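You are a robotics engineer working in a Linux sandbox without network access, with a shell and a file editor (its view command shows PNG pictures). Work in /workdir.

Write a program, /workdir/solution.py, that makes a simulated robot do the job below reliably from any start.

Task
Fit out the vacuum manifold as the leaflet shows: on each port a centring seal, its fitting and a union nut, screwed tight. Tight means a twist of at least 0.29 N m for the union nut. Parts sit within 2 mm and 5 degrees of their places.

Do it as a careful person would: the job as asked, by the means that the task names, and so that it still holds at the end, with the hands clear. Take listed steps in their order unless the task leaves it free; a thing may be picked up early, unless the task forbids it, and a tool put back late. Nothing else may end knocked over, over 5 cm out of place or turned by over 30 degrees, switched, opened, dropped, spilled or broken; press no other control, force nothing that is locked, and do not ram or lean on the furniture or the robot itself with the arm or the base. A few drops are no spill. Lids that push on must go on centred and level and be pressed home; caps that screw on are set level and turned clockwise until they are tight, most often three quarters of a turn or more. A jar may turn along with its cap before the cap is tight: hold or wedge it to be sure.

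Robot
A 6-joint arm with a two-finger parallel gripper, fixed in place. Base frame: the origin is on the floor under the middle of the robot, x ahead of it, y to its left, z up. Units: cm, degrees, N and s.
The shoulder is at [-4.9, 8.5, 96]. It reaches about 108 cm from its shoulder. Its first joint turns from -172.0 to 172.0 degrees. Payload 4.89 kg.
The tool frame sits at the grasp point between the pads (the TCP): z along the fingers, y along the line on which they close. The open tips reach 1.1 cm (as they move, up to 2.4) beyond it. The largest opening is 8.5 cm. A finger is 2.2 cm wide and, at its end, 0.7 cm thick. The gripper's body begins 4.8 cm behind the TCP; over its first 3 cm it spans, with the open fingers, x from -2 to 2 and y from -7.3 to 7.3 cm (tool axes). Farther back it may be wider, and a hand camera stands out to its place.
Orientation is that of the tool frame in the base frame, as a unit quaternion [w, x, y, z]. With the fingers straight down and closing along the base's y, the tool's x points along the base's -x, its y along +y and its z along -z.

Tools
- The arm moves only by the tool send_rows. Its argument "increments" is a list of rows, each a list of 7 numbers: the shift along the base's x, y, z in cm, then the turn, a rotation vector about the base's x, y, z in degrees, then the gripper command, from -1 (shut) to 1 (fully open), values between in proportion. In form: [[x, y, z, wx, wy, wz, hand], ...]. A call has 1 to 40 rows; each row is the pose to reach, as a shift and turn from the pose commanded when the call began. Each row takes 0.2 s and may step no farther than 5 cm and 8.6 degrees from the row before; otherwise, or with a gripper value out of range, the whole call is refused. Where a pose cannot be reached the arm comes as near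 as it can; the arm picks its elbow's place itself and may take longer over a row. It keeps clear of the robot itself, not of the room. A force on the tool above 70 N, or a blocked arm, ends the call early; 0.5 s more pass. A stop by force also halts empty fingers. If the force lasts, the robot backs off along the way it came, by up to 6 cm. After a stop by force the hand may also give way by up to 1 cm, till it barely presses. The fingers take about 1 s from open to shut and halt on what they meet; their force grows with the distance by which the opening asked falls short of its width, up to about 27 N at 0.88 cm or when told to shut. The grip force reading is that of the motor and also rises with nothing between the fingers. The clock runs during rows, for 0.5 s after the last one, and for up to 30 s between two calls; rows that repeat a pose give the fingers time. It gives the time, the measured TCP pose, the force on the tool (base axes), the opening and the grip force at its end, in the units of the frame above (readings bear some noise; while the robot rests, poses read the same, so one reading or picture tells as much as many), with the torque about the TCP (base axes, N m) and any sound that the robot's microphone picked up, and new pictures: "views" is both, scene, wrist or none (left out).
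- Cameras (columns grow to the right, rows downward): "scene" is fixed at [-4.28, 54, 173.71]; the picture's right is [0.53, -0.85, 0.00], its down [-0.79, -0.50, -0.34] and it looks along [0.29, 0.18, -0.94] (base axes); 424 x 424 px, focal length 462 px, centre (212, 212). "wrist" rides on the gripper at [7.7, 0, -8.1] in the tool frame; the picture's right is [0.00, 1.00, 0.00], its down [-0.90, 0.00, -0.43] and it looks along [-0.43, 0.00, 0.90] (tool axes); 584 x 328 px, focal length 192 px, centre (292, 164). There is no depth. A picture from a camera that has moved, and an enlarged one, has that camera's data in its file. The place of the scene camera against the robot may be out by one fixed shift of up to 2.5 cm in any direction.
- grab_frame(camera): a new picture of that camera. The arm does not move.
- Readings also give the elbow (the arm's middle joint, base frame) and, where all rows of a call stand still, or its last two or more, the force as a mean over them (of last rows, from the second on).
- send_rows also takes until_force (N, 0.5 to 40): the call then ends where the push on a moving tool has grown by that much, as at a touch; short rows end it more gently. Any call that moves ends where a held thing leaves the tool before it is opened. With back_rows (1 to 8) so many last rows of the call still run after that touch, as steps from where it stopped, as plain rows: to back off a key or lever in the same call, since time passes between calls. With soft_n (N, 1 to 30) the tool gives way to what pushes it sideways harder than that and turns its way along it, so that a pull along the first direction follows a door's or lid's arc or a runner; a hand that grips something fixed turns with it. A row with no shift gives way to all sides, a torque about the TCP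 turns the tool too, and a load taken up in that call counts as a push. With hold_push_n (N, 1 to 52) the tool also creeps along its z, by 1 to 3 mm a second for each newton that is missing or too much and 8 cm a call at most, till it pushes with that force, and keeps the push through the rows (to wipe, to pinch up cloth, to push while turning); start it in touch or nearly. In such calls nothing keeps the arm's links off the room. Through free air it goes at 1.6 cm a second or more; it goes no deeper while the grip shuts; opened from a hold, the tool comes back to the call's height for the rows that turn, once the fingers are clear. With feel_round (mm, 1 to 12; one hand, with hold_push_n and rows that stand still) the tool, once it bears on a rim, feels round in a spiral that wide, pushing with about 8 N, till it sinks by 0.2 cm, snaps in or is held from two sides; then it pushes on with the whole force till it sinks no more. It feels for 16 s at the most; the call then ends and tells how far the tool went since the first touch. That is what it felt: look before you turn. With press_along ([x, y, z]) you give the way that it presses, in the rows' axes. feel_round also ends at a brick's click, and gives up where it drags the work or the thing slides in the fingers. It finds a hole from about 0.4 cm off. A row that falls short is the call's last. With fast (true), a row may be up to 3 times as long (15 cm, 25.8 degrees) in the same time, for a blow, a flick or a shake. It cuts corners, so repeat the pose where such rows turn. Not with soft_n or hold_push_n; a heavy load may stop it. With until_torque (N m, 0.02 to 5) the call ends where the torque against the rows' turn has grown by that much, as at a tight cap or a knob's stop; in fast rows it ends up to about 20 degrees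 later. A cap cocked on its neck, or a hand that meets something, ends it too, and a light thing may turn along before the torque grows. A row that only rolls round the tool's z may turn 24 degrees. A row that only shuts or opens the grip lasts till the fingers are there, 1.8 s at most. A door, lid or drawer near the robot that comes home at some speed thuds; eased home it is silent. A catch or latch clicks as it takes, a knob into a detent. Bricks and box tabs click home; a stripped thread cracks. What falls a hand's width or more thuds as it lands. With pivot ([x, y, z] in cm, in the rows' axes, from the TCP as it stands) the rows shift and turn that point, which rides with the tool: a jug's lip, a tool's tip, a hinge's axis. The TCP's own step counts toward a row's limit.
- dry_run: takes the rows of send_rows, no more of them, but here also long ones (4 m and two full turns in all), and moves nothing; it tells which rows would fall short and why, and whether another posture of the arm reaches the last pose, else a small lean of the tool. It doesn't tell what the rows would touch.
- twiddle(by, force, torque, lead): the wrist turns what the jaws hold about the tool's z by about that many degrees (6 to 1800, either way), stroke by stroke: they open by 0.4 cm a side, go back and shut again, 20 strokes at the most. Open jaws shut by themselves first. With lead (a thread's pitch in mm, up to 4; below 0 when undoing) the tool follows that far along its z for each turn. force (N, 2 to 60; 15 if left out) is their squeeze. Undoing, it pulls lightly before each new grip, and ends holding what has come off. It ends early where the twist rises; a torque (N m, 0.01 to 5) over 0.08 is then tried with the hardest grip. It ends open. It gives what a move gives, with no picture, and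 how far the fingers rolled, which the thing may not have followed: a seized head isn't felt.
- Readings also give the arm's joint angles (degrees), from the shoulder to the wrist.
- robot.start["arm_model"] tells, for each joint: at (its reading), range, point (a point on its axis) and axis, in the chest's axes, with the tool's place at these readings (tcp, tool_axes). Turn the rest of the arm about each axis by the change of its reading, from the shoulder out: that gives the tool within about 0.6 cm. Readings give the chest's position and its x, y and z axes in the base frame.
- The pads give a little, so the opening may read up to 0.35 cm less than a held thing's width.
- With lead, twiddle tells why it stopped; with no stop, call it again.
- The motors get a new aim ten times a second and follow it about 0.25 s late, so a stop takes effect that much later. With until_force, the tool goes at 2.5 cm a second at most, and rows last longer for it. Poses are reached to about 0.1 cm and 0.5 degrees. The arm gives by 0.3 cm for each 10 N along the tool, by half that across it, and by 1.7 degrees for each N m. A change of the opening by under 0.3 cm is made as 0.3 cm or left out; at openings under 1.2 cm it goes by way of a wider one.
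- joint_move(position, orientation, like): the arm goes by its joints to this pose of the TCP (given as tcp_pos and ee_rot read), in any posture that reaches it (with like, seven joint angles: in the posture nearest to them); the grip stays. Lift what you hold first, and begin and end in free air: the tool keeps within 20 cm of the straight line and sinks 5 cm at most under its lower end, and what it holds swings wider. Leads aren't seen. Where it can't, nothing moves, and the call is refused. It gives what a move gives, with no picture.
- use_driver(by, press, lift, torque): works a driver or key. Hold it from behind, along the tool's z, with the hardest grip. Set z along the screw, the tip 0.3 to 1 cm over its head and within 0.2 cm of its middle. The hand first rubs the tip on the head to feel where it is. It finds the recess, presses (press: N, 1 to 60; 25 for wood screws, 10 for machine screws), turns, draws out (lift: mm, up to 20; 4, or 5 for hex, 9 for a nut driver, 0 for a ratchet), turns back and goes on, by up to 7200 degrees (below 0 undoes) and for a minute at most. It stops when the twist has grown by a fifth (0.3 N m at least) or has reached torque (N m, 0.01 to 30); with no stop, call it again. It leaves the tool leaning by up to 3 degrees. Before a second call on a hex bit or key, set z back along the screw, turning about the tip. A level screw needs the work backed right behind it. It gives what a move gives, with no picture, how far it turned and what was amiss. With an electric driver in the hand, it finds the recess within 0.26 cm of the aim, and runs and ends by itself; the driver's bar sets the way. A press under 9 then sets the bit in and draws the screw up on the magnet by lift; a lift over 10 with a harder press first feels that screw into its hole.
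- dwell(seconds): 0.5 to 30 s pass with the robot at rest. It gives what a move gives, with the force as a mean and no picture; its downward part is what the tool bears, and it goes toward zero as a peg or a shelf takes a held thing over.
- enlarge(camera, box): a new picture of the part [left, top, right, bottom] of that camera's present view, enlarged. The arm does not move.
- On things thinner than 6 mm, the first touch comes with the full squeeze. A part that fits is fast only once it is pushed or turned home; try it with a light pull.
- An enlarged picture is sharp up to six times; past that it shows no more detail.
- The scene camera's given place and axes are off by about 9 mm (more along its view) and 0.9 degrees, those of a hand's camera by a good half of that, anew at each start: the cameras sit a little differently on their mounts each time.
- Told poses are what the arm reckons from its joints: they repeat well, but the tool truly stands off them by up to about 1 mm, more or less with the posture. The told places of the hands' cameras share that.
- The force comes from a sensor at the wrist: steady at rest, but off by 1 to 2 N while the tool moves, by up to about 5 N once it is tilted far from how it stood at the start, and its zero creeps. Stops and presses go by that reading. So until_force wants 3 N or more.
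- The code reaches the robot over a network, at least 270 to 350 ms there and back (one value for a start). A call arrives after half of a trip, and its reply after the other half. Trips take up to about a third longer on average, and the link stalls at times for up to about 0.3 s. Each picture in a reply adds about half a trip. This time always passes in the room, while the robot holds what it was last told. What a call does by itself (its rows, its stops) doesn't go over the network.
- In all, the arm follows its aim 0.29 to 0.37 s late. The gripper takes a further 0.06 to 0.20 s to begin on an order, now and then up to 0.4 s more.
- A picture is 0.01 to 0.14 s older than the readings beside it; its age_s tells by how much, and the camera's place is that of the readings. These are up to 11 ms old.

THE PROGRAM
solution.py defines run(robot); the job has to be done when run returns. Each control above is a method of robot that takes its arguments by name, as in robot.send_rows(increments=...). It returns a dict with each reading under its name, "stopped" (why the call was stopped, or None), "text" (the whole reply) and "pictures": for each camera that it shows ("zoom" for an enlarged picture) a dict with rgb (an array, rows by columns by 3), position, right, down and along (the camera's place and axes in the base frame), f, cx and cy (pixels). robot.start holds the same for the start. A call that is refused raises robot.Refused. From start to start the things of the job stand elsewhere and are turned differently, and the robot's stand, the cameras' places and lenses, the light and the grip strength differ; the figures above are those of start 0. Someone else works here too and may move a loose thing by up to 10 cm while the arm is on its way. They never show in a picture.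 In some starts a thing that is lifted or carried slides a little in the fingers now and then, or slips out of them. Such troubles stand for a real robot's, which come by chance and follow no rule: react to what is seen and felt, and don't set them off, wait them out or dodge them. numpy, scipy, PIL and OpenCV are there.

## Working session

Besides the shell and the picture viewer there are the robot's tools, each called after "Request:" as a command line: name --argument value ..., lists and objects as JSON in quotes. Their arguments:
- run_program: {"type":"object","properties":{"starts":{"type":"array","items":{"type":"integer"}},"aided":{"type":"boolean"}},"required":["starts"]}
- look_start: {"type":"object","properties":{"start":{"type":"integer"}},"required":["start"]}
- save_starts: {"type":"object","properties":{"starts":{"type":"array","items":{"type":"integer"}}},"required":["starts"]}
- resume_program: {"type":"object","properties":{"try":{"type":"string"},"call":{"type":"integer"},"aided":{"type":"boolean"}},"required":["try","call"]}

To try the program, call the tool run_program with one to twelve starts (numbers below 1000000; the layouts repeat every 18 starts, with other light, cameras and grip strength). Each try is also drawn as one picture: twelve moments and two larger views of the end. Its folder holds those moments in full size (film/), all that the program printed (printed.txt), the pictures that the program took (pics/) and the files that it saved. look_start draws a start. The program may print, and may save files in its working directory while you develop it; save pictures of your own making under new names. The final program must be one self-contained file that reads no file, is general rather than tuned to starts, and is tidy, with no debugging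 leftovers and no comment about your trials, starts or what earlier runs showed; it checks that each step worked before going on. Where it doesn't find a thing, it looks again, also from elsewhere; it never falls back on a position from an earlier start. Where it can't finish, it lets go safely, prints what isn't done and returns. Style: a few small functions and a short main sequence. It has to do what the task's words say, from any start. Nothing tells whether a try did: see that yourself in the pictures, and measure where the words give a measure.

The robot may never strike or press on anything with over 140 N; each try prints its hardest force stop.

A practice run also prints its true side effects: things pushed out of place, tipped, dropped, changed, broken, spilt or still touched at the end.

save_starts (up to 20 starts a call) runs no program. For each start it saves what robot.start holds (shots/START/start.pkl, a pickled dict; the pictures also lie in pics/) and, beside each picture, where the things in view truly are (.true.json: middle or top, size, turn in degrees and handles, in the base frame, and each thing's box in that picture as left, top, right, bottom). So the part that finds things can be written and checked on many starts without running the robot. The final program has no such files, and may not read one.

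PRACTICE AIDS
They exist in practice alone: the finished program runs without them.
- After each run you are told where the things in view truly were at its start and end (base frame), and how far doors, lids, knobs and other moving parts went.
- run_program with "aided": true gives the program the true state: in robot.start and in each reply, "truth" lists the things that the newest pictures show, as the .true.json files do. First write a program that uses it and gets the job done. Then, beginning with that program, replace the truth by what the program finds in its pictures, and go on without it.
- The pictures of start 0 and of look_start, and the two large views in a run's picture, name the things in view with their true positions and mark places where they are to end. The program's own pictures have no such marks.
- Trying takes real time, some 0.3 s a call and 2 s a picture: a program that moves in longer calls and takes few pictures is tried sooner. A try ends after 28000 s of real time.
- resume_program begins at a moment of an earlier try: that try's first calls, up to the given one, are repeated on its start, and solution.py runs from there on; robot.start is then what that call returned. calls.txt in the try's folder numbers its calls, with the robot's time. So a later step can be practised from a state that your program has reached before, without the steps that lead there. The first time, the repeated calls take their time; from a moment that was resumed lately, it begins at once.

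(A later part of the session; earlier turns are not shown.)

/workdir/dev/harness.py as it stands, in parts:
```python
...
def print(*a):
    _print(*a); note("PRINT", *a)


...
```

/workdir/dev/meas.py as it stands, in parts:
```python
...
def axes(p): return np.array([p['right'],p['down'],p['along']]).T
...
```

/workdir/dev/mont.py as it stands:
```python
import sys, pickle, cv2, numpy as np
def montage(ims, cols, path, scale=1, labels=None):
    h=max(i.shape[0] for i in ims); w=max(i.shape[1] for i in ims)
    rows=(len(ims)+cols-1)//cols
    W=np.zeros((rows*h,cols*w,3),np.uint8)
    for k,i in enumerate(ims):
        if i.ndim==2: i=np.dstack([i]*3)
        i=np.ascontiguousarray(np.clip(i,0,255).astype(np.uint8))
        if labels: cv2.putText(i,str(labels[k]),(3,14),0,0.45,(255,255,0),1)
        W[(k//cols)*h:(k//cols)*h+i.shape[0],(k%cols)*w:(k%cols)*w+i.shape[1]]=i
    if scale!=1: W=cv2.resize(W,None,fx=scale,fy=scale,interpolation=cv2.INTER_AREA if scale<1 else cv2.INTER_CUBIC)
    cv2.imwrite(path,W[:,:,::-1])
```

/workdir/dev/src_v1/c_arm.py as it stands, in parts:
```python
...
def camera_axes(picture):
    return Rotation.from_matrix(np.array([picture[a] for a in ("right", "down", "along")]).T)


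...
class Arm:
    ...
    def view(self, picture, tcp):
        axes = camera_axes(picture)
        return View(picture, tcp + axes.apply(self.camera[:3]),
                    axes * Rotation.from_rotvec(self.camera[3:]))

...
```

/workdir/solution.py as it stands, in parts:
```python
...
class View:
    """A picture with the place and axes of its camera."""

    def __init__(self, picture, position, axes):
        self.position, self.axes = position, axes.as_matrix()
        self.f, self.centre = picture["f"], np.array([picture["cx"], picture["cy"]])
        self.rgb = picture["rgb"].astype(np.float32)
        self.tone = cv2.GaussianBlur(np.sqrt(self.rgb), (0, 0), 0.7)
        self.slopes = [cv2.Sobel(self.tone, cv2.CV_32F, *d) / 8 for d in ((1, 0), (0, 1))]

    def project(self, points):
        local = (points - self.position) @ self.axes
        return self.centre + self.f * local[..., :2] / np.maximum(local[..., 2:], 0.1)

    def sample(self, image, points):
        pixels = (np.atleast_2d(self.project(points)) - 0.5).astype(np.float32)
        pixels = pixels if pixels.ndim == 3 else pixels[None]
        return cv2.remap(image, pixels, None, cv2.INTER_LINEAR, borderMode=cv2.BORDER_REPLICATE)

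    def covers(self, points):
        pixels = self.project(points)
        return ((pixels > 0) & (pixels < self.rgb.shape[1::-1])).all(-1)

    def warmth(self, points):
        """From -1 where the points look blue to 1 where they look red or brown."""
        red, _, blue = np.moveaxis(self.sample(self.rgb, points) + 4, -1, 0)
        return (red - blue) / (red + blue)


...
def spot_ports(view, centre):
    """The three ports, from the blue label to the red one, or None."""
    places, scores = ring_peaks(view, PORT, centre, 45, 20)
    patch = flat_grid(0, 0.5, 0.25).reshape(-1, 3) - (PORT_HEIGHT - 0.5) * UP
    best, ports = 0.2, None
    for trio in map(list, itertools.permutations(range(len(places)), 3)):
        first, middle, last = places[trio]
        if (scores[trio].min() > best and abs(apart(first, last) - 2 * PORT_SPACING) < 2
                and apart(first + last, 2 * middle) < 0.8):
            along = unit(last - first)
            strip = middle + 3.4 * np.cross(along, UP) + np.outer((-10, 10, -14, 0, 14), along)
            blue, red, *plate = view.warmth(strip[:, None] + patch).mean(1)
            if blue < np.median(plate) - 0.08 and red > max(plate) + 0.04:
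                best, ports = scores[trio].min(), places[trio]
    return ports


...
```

View /tmp/v/a.png

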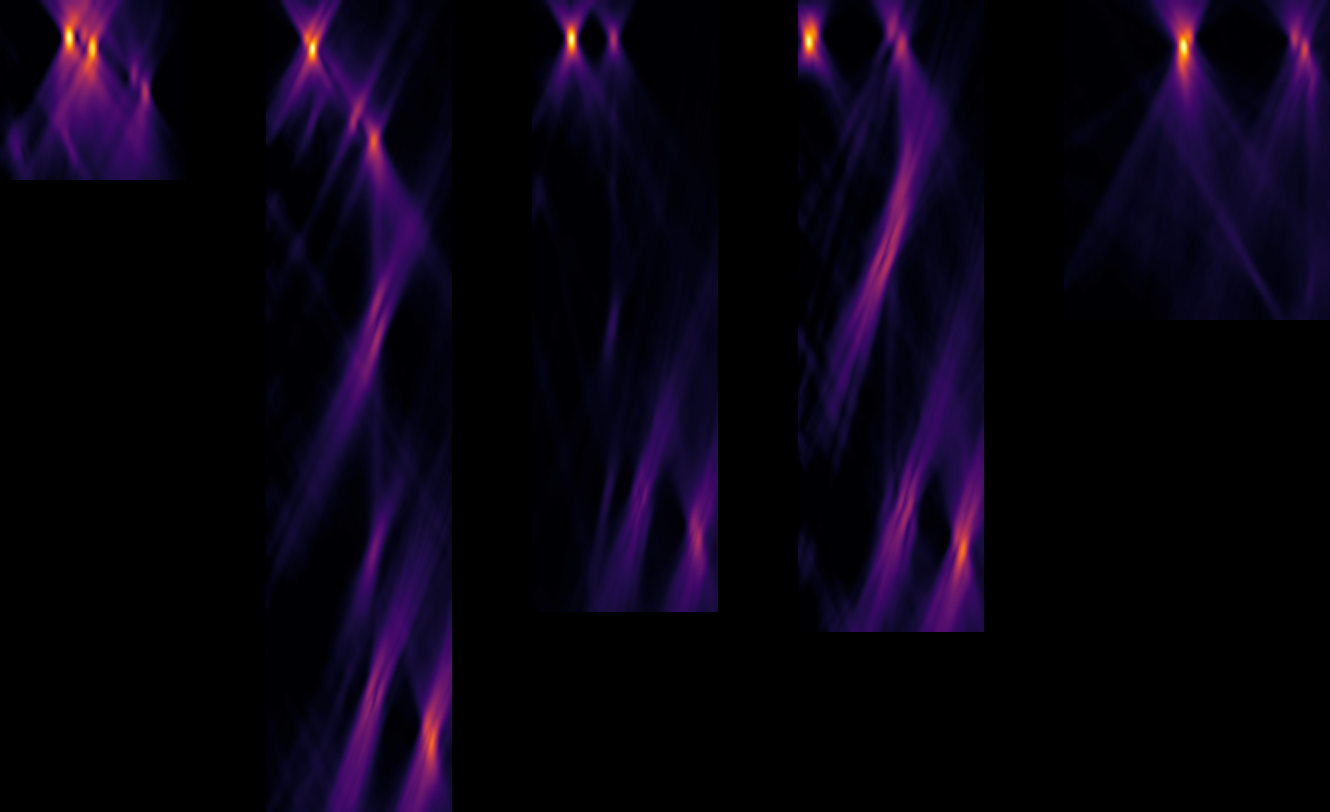

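```bash
cd /workdir; python - <<'E'
import pickle,sys,numpy as np
sys.path.insert(0,'dev')
from mont import montage
D=pickle.load(open('dev/data.pkl','rb'))
H=[l for l in D if l['run']=='011_start12' and l['tag']=='held_pose']
ims=[l['picture']['rgb'][:,120:460] for l in H[2:8]]
I=[l for l in D if l['run']=='011_start12' and l['tag']=='inspect']
ims+=[l['picture']['rgb'][:,120:460] for l in I[2:8]]
montage(ims,6,'/tmp/v/a.png',0.85)
for run in('012_start16','012_start6'):
    for k,l in enumerate(D):
        if l['run']==run and l['tag']=='survey':
            T=[t for t in l['truth'] if t['tilt']>3]
            if T: print(k,run,l['point'].round(0),T[0]); 
E
```

```text
295 012_start16 [38. 34. 74.] {'name': 'red vent valve', 'centre': [23.4, 62.0, 75.5], 'size': [3.6, 3.6, 5.6], 'yaw': 77.0, 'tilt': 98, 'foot_top_z': [72.8, 78.2]}
297 012_start16 [18. 54. 74.] {'name': 'red vent valve', 'centre': [23.4, 62.0, 75.5], 'size': [3.6, 3.6, 5.6], 'yaw': 77.0, 'tilt': 98, 'foot_top_z': [72.8, 78.2]}
298 012_start16 [35. 71. 74.] {'name': 'red vent valve', 'centre': [23.4, 62.0, 75.5], 'size': [3.6, 3.6, 5.6], 'yaw': 77.0, 'tilt': 98, 'foot_top_z': [72.8, 78.2]}
299 012_start16 [55. 51. 74.] {'name': 'red vent valve', 'centre': [23.4, 62.0, 75.5], 'size': [3.6, 3.6, 5.6], 'yaw': 77.0, 'tilt': 98, 'foot_top_z': [72.8, 78.2]}
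300 012_start16 [75. 31. 74.] {'name': 'red vent valve', 'centre': [23.4, 62.0, 75.5], 'size': [3.6, 3.6, 5.6], 'yaw': 77.0, 'tilt': 98, 'foot_top_z': [72.8, 78.2]}
303 012_start16 [58. 14. 74.] {'name': 'red vent valve', 'centre': [23.4, 62.0, 75.5], 'size': [3.6, 3.6, 5.6], 'yaw': 77.0, 'tilt': 98, 'foot_top_z': [72.8, 78.2]}
304 012_start16 [38. 34. 74.] {'name': 'red vent valve', 'centre': [23.4, 62.0, 75.5], 'size': [3.6, 3.6, 5.6], 'yaw': 77.0, 'tilt': 98, 'foot_top_z': [72.8, 78.2]}
306 012_start16 [18. 54. 74.] {'name': 'red vent valve', 'centre': [23.4, 62.0, 75.5], 'size': [3.6, 3.6, 5.6], 'yaw': 77.0, 'tilt': 98, 'foot_top_z': [72.8, 78.2]}
307 012_start16 [35. 71. 74.] {'name': 'red vent valve', 'centre': [23.4, 62.0, 75.5], 'size': [3.6, 3.6, 5.6], 'yaw': 77.0, 'tilt': 98, 'foot_top_z': [72.8, 78.2]}
308 012_start16 [55. 51. 74.] {'name': 'red vent valve', 'centre': [23.4, 62.0, 75.5], 'size': [3.6, 3.6, 5.6], 'yaw': 77.0, 'tilt': 98, 'foot_top_z': [72.8, 78.2]}
309 012_start16 [75. 31. 74.] {'name': 'red vent valve', 'centre': [23.4, 62.0, 75.5], 'size': [3.6, 3.6, 5.6], 'yaw': 77.0, 'tilt': 98, 'foot_top_z': [72.8, 78.2]}
312 012_start16 [58. 14. 74.] {'name': 'red vent valve', 'centre': [23.4, 62.0, 75.5], 'size': [3.6, 3.6, 5.6], 'yaw': 77.0, 'tilt': 98, 'foot_top_z': [72.8, 78.2]}
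313 012_start16 [38. 34. 74.] {'name': 'red vent valve', 'centre': [23.4, 62.0, 75.5], 'size': [3.6, 3.6, 5.6], 'yaw': 77.0, 'tilt': 98, 'foot_top_z': [72.8, 78.2]}
315 012_start16 [18. 54. 74.] {'name': 'red vent valve', 'centre': [23.4, 62.0, 75.5], 'size': [3.6, 3.6, 5.6], 'yaw': 77.0, 'tilt': 98, 'foot_top_z': [72.8, 78.2]}
316 012_start16 [35. 71. 74.] {'name': 'red vent valve', 'centre': [23.4, 62.0, 75.5], 'size': [3.6, 3.6, 5.6], 'yaw': 77.0, 'tilt': 98, 'foot_top_z': [72.8, 78.2]}
317 012_start16 [55. 51. 74.] {'name': 'red vent valve', 'centre': [23.4, 62.0, 75.5], 'size': [3.6, 3.6, 5.6], 'yaw': 77.0, 'tilt': 98, 'foot_top_z': [72.8, 78.2]}
318 012_start16 [75. 31. 74.] {'name': 'red vent valve', 'centre': [23.4, 62.0, 75.5], 'size': [3.6, 3.6, 5.6], 'yaw': 77.0, 'tilt': 98, 'foot_top_z': [72.8, 78.2]}
321 012_start16 [58. 14. 74.] {'name': 'red vent valve', 'centre': [23.4, 62.0, 75.5], 'size': [3.6, 3.6, 5.6], 'yaw': 77.0, 'tilt': 98, 'foot_top_z': [72.8, 78.2]}
322 012_start16 [38. 34. 74.] {'name': 'red vent valve', 'centre': [23.4, 62.0, 75.5], 'size': [3.6, 3.6, 5.6], 'yaw': 77.0, 'tilt': 98, 'foot_top_z': [72.8, 78.2]}
324 012_start16 [18. 54. 74.] {'name': 'red vent valve', 'centre': [23.4, 62.0, 75.5], 'size': [3.6, 3.6, 5.6], 'yaw': 77.0, 'tilt': 98, 'foot_top_z': [72.8, 78.2]}
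325 012_start16 [35. 71. 74.] {'name': 'red vent valve', 'centre': [23.4, 62.0, 75.5], 'size': [3.6, 3.6, 5.6], 'yaw': 77.0, 'tilt': 98, 'foot_top_z': [72.8, 78.2]}
326 012_start16 [55. 51. 74.] {'name': 'red vent valve', 'centre': [23.4, 62.0, 75.5], 'size': [3.6, 3.6, 5.6], 'yaw': 77.0, 'tilt': 98, 'foot_top_z': [72.8, 78.2]}
327 012_start16 [75. 31. 74.] {'name': 'red vent valve', 'centre': [23.4, 62.0, 75.5], 'size': [3.6, 3.6, 5.6], 'yaw': 77.0, 'tilt': 98, 'foot_top_z': [72.8, 78.2]}
330 012_start16 [58. 14. 74.] {'name': 'red vent valve', 'centre': [23.4, 62.0, 75.5], 'size': [3.6, 3.6, 5.6], 'yaw': 77.0, 'tilt': 98, 'foot_top_z': [72.8, 78.2]}
331 012_start16 [38. 34. 74.] {'name': 'red vent valve', 'centre': [23.4, 62.0, 75.5], 'size': [3.6, 3.6, 5.6], 'yaw': 77.0, 'tilt': 98, 'foot_top_z': [72.8, 78.2]}
333 012_start16 [18. 54. 74.] {'name': 'red vent valve', 'centre': [23.4, 62.0, 75.5], 'size': [3.6, 3.6, 5.6], 'yaw': 77.0, 'tilt': 98, 'foot_top_z': [72.8, 78.2]}
334 012_start16 [35. 71. 74.] {'name': 'red vent valve', 'centre': [23.4, 62.0, 75.5], 'size': [3.6, 3.6, 5.6], 'yaw': 77.0, 'tilt': 98, 'foot_top_z': [72.8, 78.2]}
335 012_start16 [55. 51. 74.] {'name': 'red vent valve', 'centre': [23.4, 62.0, 75.5], 'size': [3.6, 3.6, 5.6], 'yaw': 77.0, 'tilt': 98, 'foot_top_z': [72.8, 78.2]}
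336 012_start16 [75. 31. 74.] {'name': 'red vent valve', 'centre': [23.4, 62.0, 75.5], 'size': [3.6, 3.6, 5.6], 'yaw': 77.0, 'tilt': 98, 'foot_top_z': [72.8, 78.2]}
339 012_start16 [58. 14. 74.] {'name': 'red vent valve', 'centre': [23.4, 62.0, 75.5], 'size': [3.6, 3.6, 5.6], 'yaw': 77.0, 'tilt': 98, 'foot_top_z': [72.8, 78.2]}
459 012_start6 [18. 56. 74.] {'name': 'centring seal', 'centre': [25.5, 66.4, 74.8], 'size': [3.2, 3.2, 1.1], 'yaw': 116.0, 'tilt': 162, 'foot_top_z': [73.6, 76.0]}
461 012_start6 [-10.  56.  74.] {'name': 'centring seal', 'centre': [25.5, 66.4, 74.8], 'size': [3.2, 3.2, 1.1], 'yaw': 116.0, 'tilt': 162, 'foot_top_z': [73.6, 76.0]}
462 012_start6 [-10.  80.  74.] {'name': 'centring seal', 'centre': [25.5, 66.4, 74.8], 'size': [3.2, 3.2, 1.1], 'yaw': 116.0, 'tilt': 162, 'foot_top_z': [73.6, 76.0]}
464 012_start6 [18. 80. 74.] {'name': 'centring seal', 'centre': [25.5, 66.4, 74.8], 'size': [3.2, 3.2, 1.1], 'yaw': 116.0, 'tilt': 162, 'foot_top_z': [73.6, 76.0]}
467 012_start6 [46. 80. 74.] {'name': 'centring seal', 'centre': [25.5, 66.4, 74.8], 'size': [3.2, 3.2, 1.1], 'yaw': 116.0, 'tilt': 162, 'foot_top_z': [73.6, 76.0]}
470 012_start6 [46. 56. 74.] {'name': 'centring seal', 'centre': [25.5, 66.4, 74.8], 'size': [3.2, 3.2, 1.1], 'yaw': 116.0, 'tilt': 162, 'foot_top_z': [73.6, 76.0]}
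471 012_start6 [18. 56. 74.] {'name': 'centring seal', 'centre': [25.5, 66.4, 74.8], 'size': [3.2, 3.2, 1.1], 'yaw': 116.0, 'tilt': 162, 'foot_top_z': [73.6, 76.0]}
473 012_start6 [-10.  56.  74.] {'name': 'centring seal', 'centre': [25.5, 66.4, 74.8], 'size': [3.2, 3.2, 1.1], 'yaw': 116.0, 'tilt': 162, 'foot_top_z': [73.6, 76.0]}
474 012_start6 [-10.  80.  74.] {'name': 'centring seal', 'centre': [25.5, 66.4, 74.8], 'size': [3.2, 3.2, 1.1], 'yaw': 116.0, 'tilt': 162, 'foot_top_z': [73.6, 76.0]}
476 012_start6 [18. 80. 74.] {'name': 'centring seal', 'centre': [25.5, 66.4, 74.8], 'size': [3.2, 3.2, 1.1], 'yaw': 116.0, 'tilt': 162, 'foot_top_z': [73.6, 76.0]}
479 012_start6 [46. 80. 74.] {'name': 'centring seal', 'centre': [25.5, 66.4, 74.8], 'size': [3.2, 3.2, 1.1], 'yaw': 116.0, 'tilt': 162, 'foot_top_z': [73.6, 76.0]}
482 012_start6 [46. 56. 74.] {'name': 'centring seal', 'centre': [25.5, 66.4, 74.8], 'size': [3.2, 3.2, 1.1], 'yaw': 116.0, 'tilt': 162, 'foot_top_z': [73.6, 76.0]}
483 012_start6 [18. 56. 74.] {'name': 'centring seal', 'centre': [25.5, 66.4, 74.8], 'size': [3.2, 3.2, 1.1], 'yaw': 116.0, 'tilt': 162, 'foot_top_z': [73.6, 76.0]}
485 012_start6 [-10.  56.  74.] {'name': 'centring seal', 'centre': [25.5, 66.4, 74.8], 'size': [3.2, 3.2, 1.1], 'yaw': 116.0, 'tilt': 162, 'foot_top_z': [73.6, 76.0]}
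486 012_start6 [-10.  80.  74.] {'name': 'centring seal', 'centre': [25.5, 66.4, 74.8], 'size': [3.2, 3.2, 1.1], 'yaw': 116.0, 'tilt': 162, 'foot_top_z': [73.6, 76.0]}
488 012_start6 [18. 80. 74.] {'name': 'centring seal', 'centre': [25.5, 66.4, 74.8], 'size': [3.2, 3.2, 1.1], 'yaw': 116.0, 'tilt': 162, 'foot_top_z': [73.6, 76.0]}
491 012_start6 [46. 80. 74.] {'name': 'centring seal', 'centre': [25.5, 66.4, 74.8], 'size': [3.2, 3.2, 1.1], 'yaw': 116.0, 'tilt': 162, 'foot_top_z': [73.6, 76.0]}
494 012_start6 [46. 56. 74.] {'name': 'centring seal', 'centre': [25.5, 66.4, 74.8], 'size': [3.2, 3.2, 1.1], 'yaw': 116.0, 'tilt': 162, 'foot_top_z': [73.6, 76.0]}
495 012_start6 [18. 56. 74.] {'name': 'centring seal', 'centre': [25.5, 66.4, 74.8], 'size': [3.2, 3.2, 1.1], 'yaw': 116.0, 'tilt': 162, 'foot_top_z': [73.6, 76.0]}
497 012_start6 [-10.  56.  74.] {'name': 'centring seal', 'centre': [25.5, 66.4, 74.8], 'size': [3.2, 3.2, 1.1], 'yaw': 116.0, 'tilt': 162, 'foot_top_z': [73.6, 76.0]}
498 012_start6 [-10.  80.  74.] {'name': 'centring seal', 'centre': [25.5, 66.4, 74.8], 'size': [3.2, 3.2, 1.1], 'yaw': 116.0, 'tilt': 162, 'foot_top_z': [73.6, 76.0]}
500 012_start6 [18. 80. 74.] {'name': 'centring seal', 'centre': [25.5, 66.4, 74.8], 'size': [3.2, 3.2, 1.1], 'yaw': 116.0, 'tilt': 162, 'foot_top_z': [73.6, 76.0]}
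503 012_start6 [46. 80. 74.] {'name': 'centring seal', 'centre': [25.5, 66.4, 74.8], 'size': [3.2, 3.2, 1.1], 'yaw': 116.0, 'tilt': 162, 'foot_top_z': [73.6, 76.0]}
506 012_start6 [46. 56. 74.] {'name': 'centring seal', 'centre': [25.5, 66.4, 74.8], 'size': [3.2, 3.2, 1.1], 'yaw': 116.0, 'tilt': 162, 'foot_top_z': [73.6, 76.0]}
507 012_start6 [18. 56. 74.] {'name': 'centring seal', 'centre': [25.5, 66.4, 74.8], 'size': [3.2, 3.2, 1.1], 'yaw': 116.0, 'tilt': 162, 'foot_top_z': [73.6, 76.0]}
509 012_start6 [-10.  56.  74.] {'name': 'centring seal', 'centre': [25.5, 66.4, 74.8], 'size': [3.2, 3.2, 1.1], 'yaw': 116.0, 'tilt': 162, 'foot_top_z': [73.6, 76.0]}
510 012_start6 [-10.  80.  74.] {'name': 'centring seal', 'centre': [25.5, 66.4, 74.8], 'size': [3.2, 3.2, 1.1], 'yaw': 116.0, 'tilt': 162, 'foot_top_z': [73.6, 76.0]}
512 012_start6 [18. 80. 74.] {'name': 'centring seal', 'centre': [25.5, 66.4, 74.8], 'size': [3.2, 3.2, 1.1], 'yaw': 116.0, 'tilt': 162, 'foot_top_z': [73.6, 76.0]}
515 012_start6 [46. 80. 74.] {'name': 'centring seal', 'centre': [25.5, 66.4, 74.8], 'size': [3.2, 3.2, 1.1], 'yaw': 116.0, 'tilt': 162, 'foot_top_z': [73.6, 76.0]}
518 012_start6 [46. 56. 74.] {'name': 'centring seal', 'centre': [25.5, 66.4, 74.8], 'size': [3.2, 3.2, 1.1], 'yaw': 116.0, 'tilt': 162, 'foot_top_z': [73.6, 76.0]}
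```

View /tmp/v/a.png

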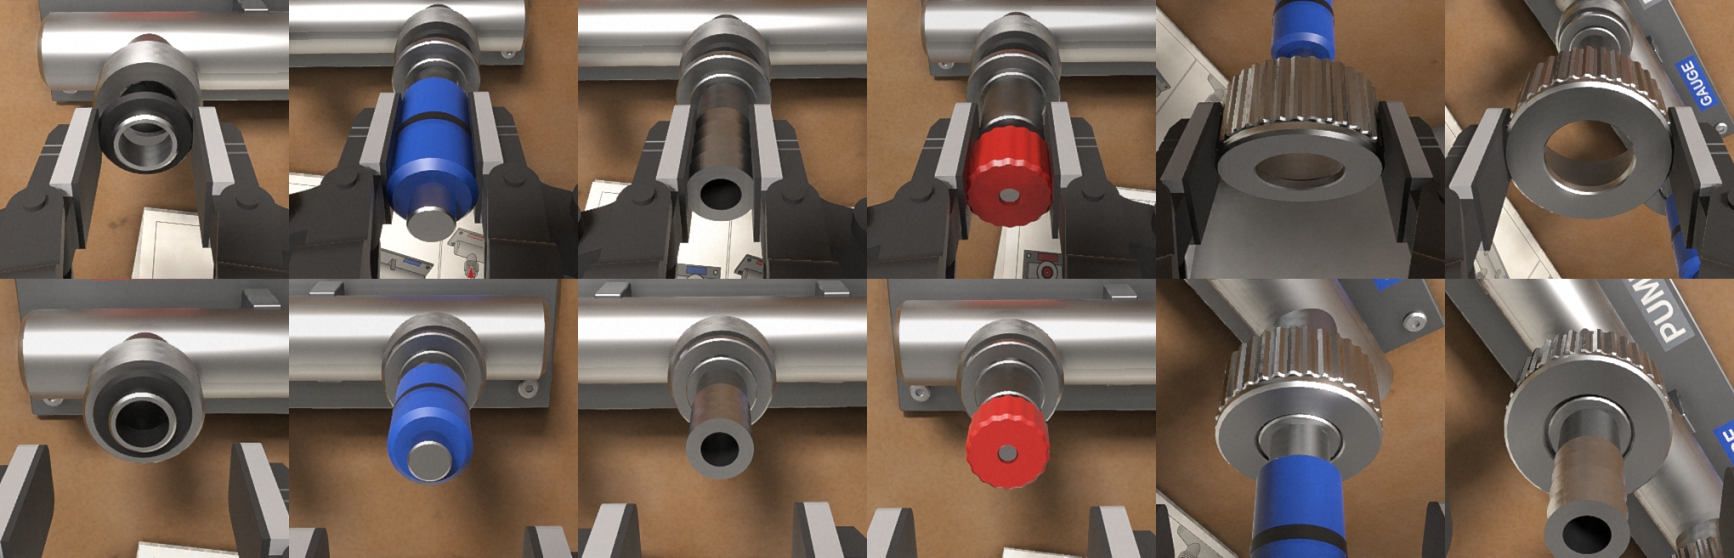

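```bash
cd /workdir; python - <<'E'
import pickle,glob,numpy as np
np.set_printoptions(precision=1,suppress=True,linewidth=200)
fs=sorted(glob.glob('shots/*/start.pkl'),key=lambda f:int(f.split('/')[1]))
s=pickle.load(open(fs[0],'rb')); print(s['arm_model'].keys() if isinstance(s['arm_model'],dict) else type(s['arm_model']))
m=s['arm_model']
for j in m['joints']: print(j)
for f in fs:
    s=pickle.load(open(f,'rb')); print(f.split('/')[1],np.array(s['chest position']),np.array(s['arm_model']['joints'][0]['point']),np.array(s['tcp_pos']),s['pictures']['wrist']['f'],end=' | ')
E
cat dev/fake.py | head -50
```

```text
dict_keys(['at', 'range', 'point', 'axis', 'slides', 'tcp', 'tool_axes'])
# crude kinematic stand-in to catch plain coding errors
import pickle,numpy as np,json
exec(open('solution.py').read())
S=pickle.load(open('shots/12/start.pkl','rb'))
a=Arm(type('R',(),dict(start=S))()); print(a.stance(),a.camera)
P=pickle.load(open('dev/ports.pkl','rb'))
for s in range(18):
    b=Bench(P[s]); L=pickle.load(open(f'runs/{9 if s<12 else 10:03d}_start{s}/log.pkl','rb')); p=L[0]
    v=View(p,p['position'],camera_axes(p)); b.note_walls(v); b.note_leaflet(v)
    T=json.load(open(f'shots/{s}/pics/000_scene.true.json'))['things']
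    b.loose=[Part(_NAMES[t['name']],true_foot(t)) for t in T if t['name'] in _NAMES]
    out=[]
    for sh,tl in ((SEAL,(0,)),(GAUGE,(0,25)),(NOZZLE,(0,25)),(VALVE,(0,25)),(NUT,(25,)),(NUT,(0,25)),(NUT,(0,25))):
        try: part,st=_best(b,sh,tl)
        except Mishap: out.append(None); continue
        room=clearance((part.foot - posture(st).apply(grasp_of(sh, st[1])))[None], st[None], hand_balls(sh.pinch[0] + FINGER_GAP), b.columns(but=part))
        out.append((round(st[0]-bearing(part.foot)),int(st[1]),round(float(room[0]),1)))
        b.loose=[q for q in b.loose if q is not part]
    b.fitted=[Part(sh,p+0.4*UP) for sh,p in zip(FITTINGS,b.ports)]
    rg=[[round(h-b.heading) for h in stroke_range(b,p,t)] for p,t in ((b.ports[0],25),(b.ports[1],0),(b.ports[1],25),(b.ports[2],25))]
    W=[round((np.array(c[:3])-b.ports[1])@facing(b.heading-90)-np.sign((np.array(c[:3])-b.ports[1])@facing(b.heading-90))*1000) for c in b.fixed if c[3]>99]
    print(s,W,out,rg)Traceback (most recent call last):
  File "<stdin>", line 6, in <module>
KeyError: 'joints'
```

```bash
cd /workdir; python - <<'E'
import pickle,glob,numpy as np
np.set_printoptions(precision=1,suppress=True,linewidth=200)
fs=sorted(glob.glob('shots/*/start.pkl'),key=lambda f:int(f.split('/')[1]))
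s=pickle.load(open(fs[0],'rb')); m=s['arm_model']
for k in m: print(k,np.array(m[k]).tolist())
for f in fs:
    s=pickle.load(open(f,'rb')); print(f.split('/')[1],np.array(s['chest position']),np.array(s['arm_model']['point'][0]),np.array(s['tcp_pos']),s['pictures']['wrist']['f'],end=' | ')
E
```

```text
at [51.94, -13.34, 0.0, 109.75, 96.47, 90.01, 51.94]
range [[-170.0, 170.0], [-95.0, 112.0], [0.0, 0.0], [2.0, 164.0], [-66.0, 273.0], [-170.0, 170.0], [-175.0, 175.0]]
point [[6.0, 0.0, 0.0], [-4.87, 8.51, 0.0], [-4.87, 8.51, 0.0], [-0.6, -7.29, 41.35], [23.42, 23.38, 36.98], [13.42, 31.21, 36.98], [19.59, 39.09, 26.99]]
axis [[0.0, 0.0, 1.0], [-0.7874, 0.6165, 0.0], [0.0, 0.0, 0.0], [-0.7874, 0.6165, 0.0], [0.7874, -0.6165, 0.0], [-0.6165, -0.7874, -0.001], [0.0007, 0.0007, -1.0]]
slides [False, False, False, False, False, False, False]
tcp [19.6, 39.1, 12.78]
tool_axes [[-1.0, -0.0001, -0.0007], [-0.0001, 1.0, 0.0007], [0.0007, 0.0007, -1.0]]
0 [-0.  0. 96.] [6. 0. 0.] [ 19.6  39.1 108.8] 191.7 | 1 [-0.  0. 96.] [6. 0. 0.] [ 35.3  34.6 108.6] 191.7 | 2 [ 0.  0. 96.] [6. 0. 0.] [ 45.3  35.4 109.8] 191.7 | 3 [ 0.  0. 96.] [6. 0. 0.] [ 50.6  38.9 106.3] 191.7 | 4 [-0.  0. 96.] [6. 0. 0.] [ 43.8  41.1 111. ] 191.7 | 5 [ 0.  0. 96.] [6. 0. 0.] [ 49.6  31.6 105. ] 191.7 | 6 [-0.  0. 96.] [6. 0. 0.] [ 41.6  28.3 102.3] 191.7 | 7 [-0. -0. 96.] [6. 0. 0.] [ 20.3  38.4 108.3] 191.7 | 8 [-0. -0. 96.] [6. 0. 0.] [ -1.9  63.2 103.9] 191.7 | 9 [-0.  0. 96.] [6. 0. 0.] [ 27.2  33.8 109.6] 191.7 | 10 [-0.  0. 96.] [6. 0. 0.] [ 52.7   6.4 110.8] 191.7 | 11 [ 0. -0. 96.] [6. 0. 0.] [ 35.3  40.8 106.1] 191.7 | 12 [-0. -0. 96.] [6. 0. 0.] [ 39.6  42.1 108.6] 191.7 | 13 [ 0.  0. 96.] [6. 0. 0.] [  9.5  43.7 102.3] 191.7 | 14 [-0.  0. 96.] [6. 0. 0.] [ 26.5  43.8 104.7] 191.7 | 15 [ 0.  0.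 96.] [6. 0. 0.] [ 36.1  32.  111.1] 191.7 | 16 [ 0. -0. 96.] [6. 0. 0.] [ 10.4  54.5 101.4] 191.7 | 17 [ 0. -0. 96.] [6. 0. 0.] [ 55.9   4.4 103.3] 191.7 | 
```

```bash
cd /workdir; cat > src/a_head.py <<'E'
"""Fit out the vacuum manifold: three seals, three fittings, three union nuts.

All parts are round, so the hand camera finds them by their edges. Lengths are
in cm and angles in degrees. The hand's stance is a heading (where its camera
faces) and a tilt (how far its fingers lean that way). A grasp is the place of
the held part's foot in the tool frame.
"""
import itertools
from collections import namedtuple

import cv2
import numpy as np
from scipy.optimize import least_squares
from scipy.spatial.transform import Rotation

UP, ORIGIN = np.array([0.0, 0.0, 1.0]), np.zeros(3)

# body: (bottom, top, radius) cylinders; rings: (height, radius) edges;
# pinch: (width, height, tool z) of the place where the pads close;
# seat: the foot's height over the port's face once the part is set on.
Shape = namedtuple("Shape", "name body rings pinch seat")
Part = namedtuple("Part", "shape foot axis", defaults=[UP])
# tilt: that of the hand when the held part is upright.
Hold = namedtuple("Hold", "shape grasp tilt")

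FLANGE = ((0, 0.4, 1.8), (0.4, 0.85, 1.25))
FLANGE_RINGS = ((0, 1.8), (0, 0.9), (0.4, 1.8), (0.85, 1.23))
PORT = Shape("port", ((-1.8, 0, 2.0),), ((0, 1.2), (-0.15, 1.1), (0, 1.9)), None, 0)
SEAL = Shape("centring seal", ((0.35, 0.75, 1.6), (0, 1.1, 1.06)),
             ((1.1, 0.83), (1.0, 1.07), (0.55, 1.6), (0.1, 1.07), (0, 0.83)),
             (3.2, 0.55, 1.95), -0.35)
GAUGE = Shape("blue gauge head", FLANGE + ((0.85, 2.2, 0.9), (2.2, 6.5, 1.22), (6.5, 7.4, 0.6)),
              FLANGE_RINGS + ((2.25, 1.22), (4.4, 1.24), (4.8, 1.24), (6.38, 1.21), (7.32, 0.6)),
              (2.4, 4.8, 0), 0.4)
NOZZLE = Shape("hose nozzle", FLANGE + ((0.85, 5.4, 0.93),),
               FLANGE_RINGS + ((5.4, 0.53), (5.4, 0.95)), (1.85, 4.5, 0), 0.4)
VALVE = Shape("red vent valve", FLANGE + ((0.85, 3.35, 1.03), (3.9, 5.6, 1.17)),
              FLANGE_RINGS + ((3.35, 1.03), (3.9, 1.17), (5.54, 1.17), (5.6, 0.25)),
              (2.2, 4.5, 0), 0.4)
NUT = Shape("union nut", ((0, 2.5, 2.58),),
            ((2.5, 1.4), (2.42, 1.33), (2.5, 2.45), (2.38, 2.55), (0, 2.55), (0, 2.1)),
            (5.2, 1.25, 1.7), -0.45)
FITTINGS = (GAUGE, NOZZLE, VALVE)

BENCH_GUESS, SHOULDER = 74.0, np.array([6.0, 0.0, 96.0])
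PORT_HEIGHT, PORT_SPACING, REST_HEIGHT = 8.8, 10.0, 1.2
PITCH, THREAD_LENGTH = 0.3, 0.75
TWIST_NEEDED, TWIST_AIMED = 0.33, 0.45
FULL_OPENING, FINGER_GAP = 8.52, 1.5
LEAN, TILT_LIMITS = 25, (-60, 40)


class Mishap(Exception):
    """A step went wrong, but may be tried again."""


class Failure(Exception):
    """The job cannot be carried on."""


def facing(heading):
    angle = np.radians(heading)
    return np.stack([np.cos(angle), np.sin(angle), 0 * angle], -1)


def bearing(vector):
    return np.degrees(np.arctan2(vector[..., 1], vector[..., 0]))


def unit(vectors):
    return vectors / np.linalg.norm(vectors, axis=-1, keepdims=True)


def apart(first, second):
    """The distance of two places as seen from above."""
    return np.linalg.norm((first - second)[..., :2], axis=-1)


def lattice(*axes):
    return np.array(list(itertools.product(*axes)), float)


def lean_of(axis, heading):
    """How far an axis leans from the upright towards the heading."""
    return np.degrees(np.arctan2(facing(heading) @ axis, axis[2]))


def is_upright(part, within=5):
    return part.axis[2] > np.cos(np.radians(within))


def height_of(shape):
    return max(top for _, top, _ in shape.body)


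def middle_of(part):
    return part.foot + height_of(part.shape) / 2 * part.axis


def foot_height(shape, rise):
    """The foot's height over the part's lowest point, given the upward share of its axis."""
    spread = np.sqrt(max(1 - rise ** 2, 0))
    return max(radius * spread - end * rise for *ends, radius in shape.body for end in ends)


E
cat > src/b_vision.py <<'E'
# ---------------------------------------------------------------- seeing

def edge_field(tone, floor):
    """Each pixel's edge direction, doubled, as a vector of length 0 (no edge) to 1 (sharp)."""
    gx, gy = (cv2.Sobel(tone, cv2.CV_32F, *way) / 8 for way in ((1, 0), (0, 1)))
    strength = np.sqrt((gx * gx + gy * gy).sum(2, keepdims=True)) + 1e-6
    doubled = np.dstack([(gx * gx - gy * gy).sum(2), (2 * gx * gy).sum(2)])
    return doubled / (strength * (strength + floor))


class View:
    """A picture with the place and axes of its camera."""

    def __init__(self, picture, position, axes):
        self.position, self.axes = position, axes.as_matrix()
        self.f, self.centre = picture["f"], np.array([picture["cx"], picture["cy"]])
        self.rgb = picture["rgb"].astype(np.float32)
        self.tone = cv2.GaussianBlur(np.sqrt(self.rgb), (0, 0), 0.7)
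        self.edges = edge_field(self.tone, 0.6)

    def project(self, points):
        local = (points - self.position) @ self.axes
        return self.centre + self.f * local[..., :2] / np.maximum(local[..., 2:], 0.1)

    def sample(self, image, points):
        pixels = (np.atleast_2d(self.project(points)) - 0.5).astype(np.float32)
        pixels = pixels if pixels.ndim == 3 else pixels[None]
        return cv2.remap(image, pixels, None, cv2.INTER_LINEAR)

    def warmth(self, points):
        """From -1 where the points look blue to 1 where they look red or brown."""
        red, _, blue = np.moveaxis(self.sample(self.rgb, points) + 4, -1, 0)
        return (red - blue) / (red + blue)


def flat_grid(centre, half, cell):
    steps = np.arange(-half, half + cell / 2, cell)
    x, y = np.meshgrid(steps, steps)
    return centre + np.stack([x, y, 0 * x], -1)


def peaks(grid, score, least, count):
    """The places and scores of the highest hills of a score over a level grid."""
    width = int(2 / (grid[0, 1, 0] - grid[0, 0, 0]))
    top = (score == cv2.dilate(score, np.ones((width, width)))) & (score > least)
    best = np.argsort(-score[top])[:count]
    return grid[top][best], score[top][best]


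def ring_peaks(view, shape, centre, half, count, least=-0.5, cell=0.15):
    """The likeliest places (with scores) of an upright part within a level square."""
    grid, score = flat_grid(centre, half + 3, cell), 0
    rings = [(z, radius) for z, radius in shape.rings if z > 0.3 or shape is PORT]
    for z, radius in rings:
        edges = edge_field(view.sample(view.tone, grid + z * UP), 2 * cell)
        x, y, _ = np.moveaxis(flat_grid(0, cell * int(radius / cell + 3), cell), -1, 0)
        ring = np.exp(-0.5 * ((np.hypot(x, y) - radius) / (0.5 * cell)) ** 2)
        ring, angle = ring / ring.sum() / len(rings), 2 * np.arctan2(y, x)
        score += cv2.filter2D(edges[..., 0], -1, ring * np.cos(angle))
        score += cv2.filter2D(edges[..., 1], -1, ring * np.sin(angle))
    score[np.abs(grid - centre).max(-1) > half] = -1
    return peaks(grid, score, least, count)


def outline(shape, axis, to_camera):
    """Points and tangents of those rings and flanks of a part that it does not hide itself."""
    side = unit(np.cross(axis, to_camera) + 1e-9)
    frame = np.array([np.cross(side, axis), side, axis])
    eye, out = frame @ to_camera, facing(np.arange(0, 360, 10))
    points = [radius * out + z * UP for z, radius in shape.rings]
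    tangents = [np.cross(UP, out)] * len(points)
    for (bottom, top, radius), sign in itertools.product(shape.body, (1, -1)):
        if eye[0] > radius:
            flank = radius * facing(sign * np.degrees(np.arccos(radius / eye[0])))
            points.append(flank + np.outer(np.arange(bottom + 0.1, top, 0.25), UP))
            tangents.append(np.tile(UP, (len(points[-1]), 1)))
    points, tangents = np.vstack(points), np.vstack(tangents)
    way = points[:, None] + np.arange(0.25, 7, 0.2)[:, None] * unit(eye - points)[:, None]
    off_axis, hidden = np.hypot(way[..., 0], way[..., 1]), False
    for bottom, top, radius in shape.body:
        inside = np.abs(way[..., 2] - (bottom + top) / 2) < (top - bottom) / 2 - 0.03
        hidden |= (inside & (off_axis < radius - 0.06)).any(1)
    return points[~hidden] @ frame, tangents[~hidden] @ frame


def best_pose(view, shape, middles, axes, blur):
    """The part, of all these middles and axes, whose outline lies best on the picture's edges."""
    distance = np.linalg.norm(middles.mean(0) - view.position)
    edges = cv2.GaussianBlur(view.edges, (0, 0), blur * view.f / distance)
    best = None, -1
    for axis in axes:
        feet = middles - height_of(shape) / 2 * axis
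        points, tangents = outline(shape, axis, view.position - feet.mean(0))
        ends = [view.project(feet.mean(0) + points + step * tangents) for step in (0, 0.01)]
        dx, dy = (ends[1] - ends[0]).T
        length = np.hypot(dx, dy) + 1e-9
        wanted = np.stack([dy * dy - dx * dx, -2 * dx * dy], -1) / (length[:, None] * length.sum())
        scores = view.sample(edges, feet[:, None] + points).reshape(len(feet), -1) @ wanted.ravel()
        if scores.max() > best[1]:
            best = Part(shape, feet[scores.argmax()], axis), scores.max()
    return best


def fit(view, part, shifts, turns=np.zeros((0, 3))):
    """Shift and lean the part in the given directions till it fits best; gives it and its score."""
    offsets = lattice(*[range(-2, 3)] * len(shifts)) @ shifts
    leans = lattice(*[(-1, 0, 1)] * len(turns)) @ turns
    for step in 0.1 * 0.7 ** np.arange(8):
        part, score = best_pose(view, part.shape, middle_of(part) + step * offsets,
                                unit(part.axis + step * leans), 0.6 * step)
    return part, score


def free_fit(view, part):
    """Fit the part with every freedom."""
    sight = unit(middle_of(part) - view.position)
    turns = np.linalg.svd(part.axis[None])[2][1:]
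    return fit(view, part, np.vstack([view.axes.T[:2], 3 * sight]), turns)


def spot(view, shape, guess, spread):
    """An upright part that stands near the guess, at its height, and its score."""
    places, _ = ring_peaks(view, shape, guess, spread, 1, cell=0.1)
    return fit(view, Part(shape, places[0]), np.eye(3)[:2])


def spot_ports(view, centre):
    """The three ports, from the blue label to the red one, or None."""
    places, scores = ring_peaks(view, PORT, centre, 45, 20)
    patch = flat_grid(0, 0.5, 0.25).reshape(-1, 3) - (PORT_HEIGHT - 0.5) * UP
    best, ports = 0.2, None
    for trio in map(list, itertools.permutations(range(len(places)), 3)):
        first, middle, last = places[trio]
        if (scores[trio].min() > best and abs(apart(first, last) - 2 * PORT_SPACING) < 2
                and apart(first + last, 2 * middle) < 0.8):
            along = unit(last - first)
            strip = middle + 3.4 * np.cross(along, UP) + np.outer((-10, 10, -14, 0, 14), along)
            blue, red, *plate = view.warmth(strip[:, None] + patch).mean(1)
            if blue < np.median(plate) - 0.08 and red > max(plate) + 0.04:
                best, ports = scores[trio].min(), places[trio]
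    return ports


E
cat > dev/off.py <<'E'
import pickle,glob,sys,time,numpy as np
sys.path.insert(0,'/workdir/dev')
from mont import montage
exec(''.join(open(f).read() for f in sorted(glob.glob('/workdir/src/*.py'))))
np.set_printoptions(precision=2,suppress=True,linewidth=200)
def mkview(l):
    cam=l['camera']; ax=camera_axes(l['picture']); return View(l['picture'],l['tcp']+ax.apply(cam[:3]),ax*Rotation.from_rotvec(cam[3:]))
N={s.name:s for s in (SEAL,GAUGE,NOZZLE,VALVE,NUT)}
def tfoot(t): return np.array([*t['centre'][:2],t['foot_top_z'][0]])
def target(l):
    T=[t for t in l['truth'] if t['name'] in N]
    return min(T,key=lambda t:np.linalg.norm(np.array(t['centre'])-l['point']))
def lean(p): return np.degrees(np.arccos(np.clip(p.axis[2],-1,1)))
def draw(v,parts,col=(0,255,0)):
    im=np.ascontiguousarray(v.rgb.astype(np.uint8))
    for p in parts:
        pts,_=outline(p.shape,p.axis,v.position-p.foot)
        for x,y in v.project(p.foot+pts):
            if 0<=x<im.shape[1] and 0<=y<im.shape[0]: im[int(y),int(x)]=col; im[max(int(y)-1,0),int(x)]=col
    return im
E
cat > dev/b1.py <<'E'
exec(open('/workdir/dev/off.py').read())
D=pickle.load(open('dev/data.pkl','rb'))
rng=np.random.default_rng(0)
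for tag in sys.argv[1:]:
  R={n:[] for n in N}; t0=time.time(); k=0
  for l in D:
    if l['tag']!=tag: continue
    t=target(l); S=N[t['name']]
    if np.linalg.norm(np.array(t['centre'])-l['point'])>0.7 or t['tilt']>2 or len(R[S.name])>=22: continue
    v=mkview(l); f=tfoot(t); k+=1
    p,s=spot(v,S,f+[*rng.normal(0,0.3,2),0],1.0)
    q,s2=free_fit(v,p._replace(foot=p.foot+0.4*rng.normal()*unit(f-v.position)))
    R[S.name].append([*(p.foot-f)[:2],s,*(middle_of(q)-f-height_of(S)/2*UP),lean(q),s2])
  print(tag,(time.time()-t0)/k)
  for n,r in R.items():
    r=np.array(r); print(f'{n:16}',len(r),'xy max',np.abs(r[:,:2]).max().round(2),'score',np.percentile(r[:,2],[0,50]),'| free xy',np.percentile(np.hypot(r[:,3],r[:,4]),[50,100]),'z',np.percentile(r[:,5],[0,10,50,90,100]),'lean',np.percentile(r[:,6],[50,90,100]),'sc',np.percentile(r[:,7],[0,50]))
E
python dev/b1.py zoom_on confirm held_pose inspect
```

```text
zoom_on 0.12071467460469996
centring seal    22 xy max 0.16 score [0.68 0.71] | free xy [0.08 0.15] z [-0.27 -0.23 -0.14 -0.06 -0.02] lean [0.94 1.9  2.72] sc [0.7  0.72]
blue gauge head  16 xy max 0.13 score [0.57 0.59] | free xy [0.1 0.2] z [-0.09  0.05  0.14  0.18  0.21] lean [0.   0.67 0.67] sc [0.57 0.6 ]
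hose nozzle      17 xy max 0.21 score [0.55 0.59] | free xy [0.13 0.28] z [-0.28  0.04  0.12  0.3   0.37] lean [0.   0.47 0.61] sc [0.57 0.6 ]
red vent valve   17 xy max 0.19 score [0.49 0.52] | free xy [0.12 0.19] z [-0.31 -0.28  0.07  0.17  0.3 ] lean [0.58 1.22 1.53] sc [0.5  0.54]
union nut        22 xy max 1.83 score [0.  0.6] | free xy [0.1  1.72] z [-0.54 -0.36 -0.04  0.14  1.29] lean [ 1.95  8.85 24.52] sc [0.   0.62]
confirm 0.11570353377355289
centring seal    22 xy max 0.13 score [0.69 0.73] | free xy [0.06 0.18] z [-0.15 -0.11 -0.07 -0.01 -0.01] lean [0.97 1.68 1.96] sc [0.7  0.74]
blue gauge head  10 xy max 0.09 score [0.56 0.6 ] | free xy [0.06 0.13] z [0.03 0.05 0.09 0.17 0.19] lean [0.69 0.96 0.96] sc [0.57 0.6 ]
hose nozzle      10 xy max 0.09 score [0.56 0.6 ] | free xy [0.09 0.12] z [0.01 0.03 0.08 0.14 0.16] lean [0.   0.72 1.18] sc [0.57 0.6 ]
red vent valve   9 xy max 0.13 score [0.49 0.52] | free xy [0.07 0.11] z [-0.14 -0.14 -0.09  0.09  0.1 ] lean [1.38 1.78 1.81] sc [0.52 0.55]
union nut        22 xy max 0.14 score [0.57 0.62] | free xy [0.06 0.14] z [-0.17 -0.02  0.03  0.09  0.11] lean [0.69 1.46 2.6 ] sc [0.59 0.63]
held_pose 0.1148248381084866
centring seal    22 xy max 0.09 score [0.59 0.62] | free xy [0.09 0.19] z [-0.19 -0.16 -0.07 -0.01  0.01] lean [1.6  2.4  3.42] sc [0.62 0.65]
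blue gauge head  10 xy max 0.11 score [0.41 0.45] | free xy [0.06 0.13] z [-0.01  0.    0.04  0.08  0.1 ] lean [0.74 1.11 1.35] sc [0.42 0.48]
hose nozzle      10 xy max 0.16 score [0.45 0.52] | free xy [0.17 0.2 ] z [-0.16 -0.16 -0.1   0.03  0.04] lean [0.59 1.02 1.08] sc [0.48 0.54]
red vent valve   8 xy max 0.12 score [0.43 0.44] | free xy [0.08 0.15] z [-0.15 -0.1  -0.07 -0.    0.01] lean [0.85 1.39 1.88] sc [0.47 0.49]
union nut        22 xy max 0.22 score [0.4  0.51] | free xy [0.09 0.16] z [-0.1  -0.05  0.02  0.06  0.06] lean [0.76 1.19 1.45] sc [0.44 0.53]
inspect 0.11994684487581253
centring seal    22 xy max 0.8 score [0.15 0.78] | free xy [0.07 0.84] z [-0.09 -0.09 -0.05  0.11  1.29] lean [0.49 6.08 9.69] sc [0.18 0.78]
blue gauge head  10 xy max 0.13 score [0.55 0.59] | free xy [0.09 0.15] z [0.05 0.11 0.17 0.22 0.34] lean [0.47 0.89 0.96] sc [0.57 0.61]
hose nozzle      9 xy max 0.09 score [0.56 0.58] | free xy [0.08 0.18] z [0.01 0.03 0.15 0.18 0.18] lean [0.47 1.05 1.38] sc [0.58 0.6 ]
red vent valve   8 xy max 0.11 score [0.48 0.53] | free xy [0.09 0.14] z [-0.18 -0.17 -0.02  0.09  0.1 ] lean [1.18 1.95 1.97] sc [0.53 0.55]
union nut        15 xy max 0.12 score [0.36 0.4 ] | free xy [0.06 0.18] z [-0.11 -0.01  0.01  0.05  0.11] lean [1.23 2.29 2.97] sc [0.37 0.42]
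```

```bash
cd /workdir; cat > dev/b2.py <<'E'
exec(open('/workdir/dev/off.py').read())
D=pickle.load(open('dev/data.pkl','rb'))
R={n:[] for n in N}
for l in D:
    if l['tag']!='zoom_on': continue
    t=target(l); S=N[t['name']]
    if np.linalg.norm(np.array(t['centre'])-l['point'])>0.7 or t['tilt']>2 or len(R[S.name])>=17: continue
    v=mkview(l); f=tfoot(t)
    if np.abs(v.project(f)-[292,164])[1]>100: print('edge',l['run'],v.project(f)); continue
    R[S.name].append([free_fit(v,spot(v,Q,np.r_[f[:2],74.6 if Q is SEAL else 74],3)[0])[1] for Q in N.values()])
for n,r in R.items(): print(f'{n:16}','min',np.min(r,0),'max',np.max(r,0))
# tiles
T={n:[] for n in N}; F={n:[] for n in N}; seen={}; W=[]
for l in D:
    if l['tag']!='survey': continue
    seen[l['run']]=seen.get(l['run'],0)+1
    if seen[l['run']]>6: continue
    v=mkview(l); c=l['point']; th=[t for t in l['truth'] if t['name'] in N]
    for S in N.values():
        P,sc=ring_peaks(v,S,c+0.6*UP*(S is SEAL),21,12)
        for t in th:
            if t['name']==S.name and apart(tfoot(t),c)<18:
                d=apart(P,tfoot(t)); T[S.name].append(sc[d<1].max() if (d<1).any() else 0)
        F[S.name]+=[s for p,s in zip(P,sc) if apart(p,c)<20 and all(apart(p,tfoot(t))>4 for t in th) and apart(p,l['ports']).min()>5]
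    for t in l['truth']:
        if t['name']=='seal rest' and apart(np.array(t['centre']),c)<12:
            pts=np.r_[t['centre'][:2],75.2]+np.outer([-8.7,-3.2,3.2,8.7],facing(t['yaw']))+0.6*facing(t['yaw']+90)
            W.append([np.median(v.warmth(pts)),np.median(v.warmth(flat_grid(c,8,1)))])
for n in N: print(f'{n:16}',len(T[n]),'true',np.sort(T[n])[:6],'false',np.sort(F[n])[::-1][:8],np.sum(np.array(F[n])>0.15))
print(np.array(W).T)
E
python dev/b2.py
```

```text
edge 011_start12 [ 274.79 -158.72]
centring seal    min [0.7  0.14 0.17 0.15 0.17] max [0.75 0.43 0.35 0.38 0.22]
blue gauge head  min [0.26 0.57 0.21 0.27 0.18] max [0.41 0.64 0.4  0.41 0.3 ]
hose nozzle      min [0.19 0.17 0.57 0.29 0.13] max [0.34 0.4  0.64 0.38 0.19]
red vent valve   min [0.15 0.29 0.16 0.5  0.15] max [0.36 0.37 0.35 0.6  0.3 ]
union nut        min [0.21 0.18 0.13 0.16 0.49] max [0.35 0.49 0.25 0.38 0.66]
centring seal    43 true [0.   0.   0.   0.   0.65 0.65] false [0.44 0.43 0.42 0.42 0.41 0.41 0.41 0.41] 238
blue gauge head  14 true [0.   0.18 0.3  0.38 0.4  0.4 ] false [0.27 0.26 0.24 0.24 0.23 0.22 0.22 0.22] 69
hose nozzle      17 true [0.   0.   0.   0.2  0.52 0.53] false [0.3  0.3  0.3  0.3  0.3  0.29 0.29 0.29] 259
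red vent valve   14 true [0.   0.39 0.41 0.42 0.43 0.44] false [0.25 0.24 0.23 0.22 0.21 0.21 0.21 0.21] 131
union nut        47 true [0.   0.   0.   0.   0.21 0.31] false [0.34 0.3  0.3  0.29 0.28 0.28 0.28 0.27] 240
[[-0.17 -0.18 -0.15 -0.16 -0.19 -0.17 -0.21 -0.15 -0.17 -0.2  -0.21]
 [ 0.28  0.26  0.29  0.29  0.26  0.26  0.26  0.29  0.28  0.27  0.23]]
```

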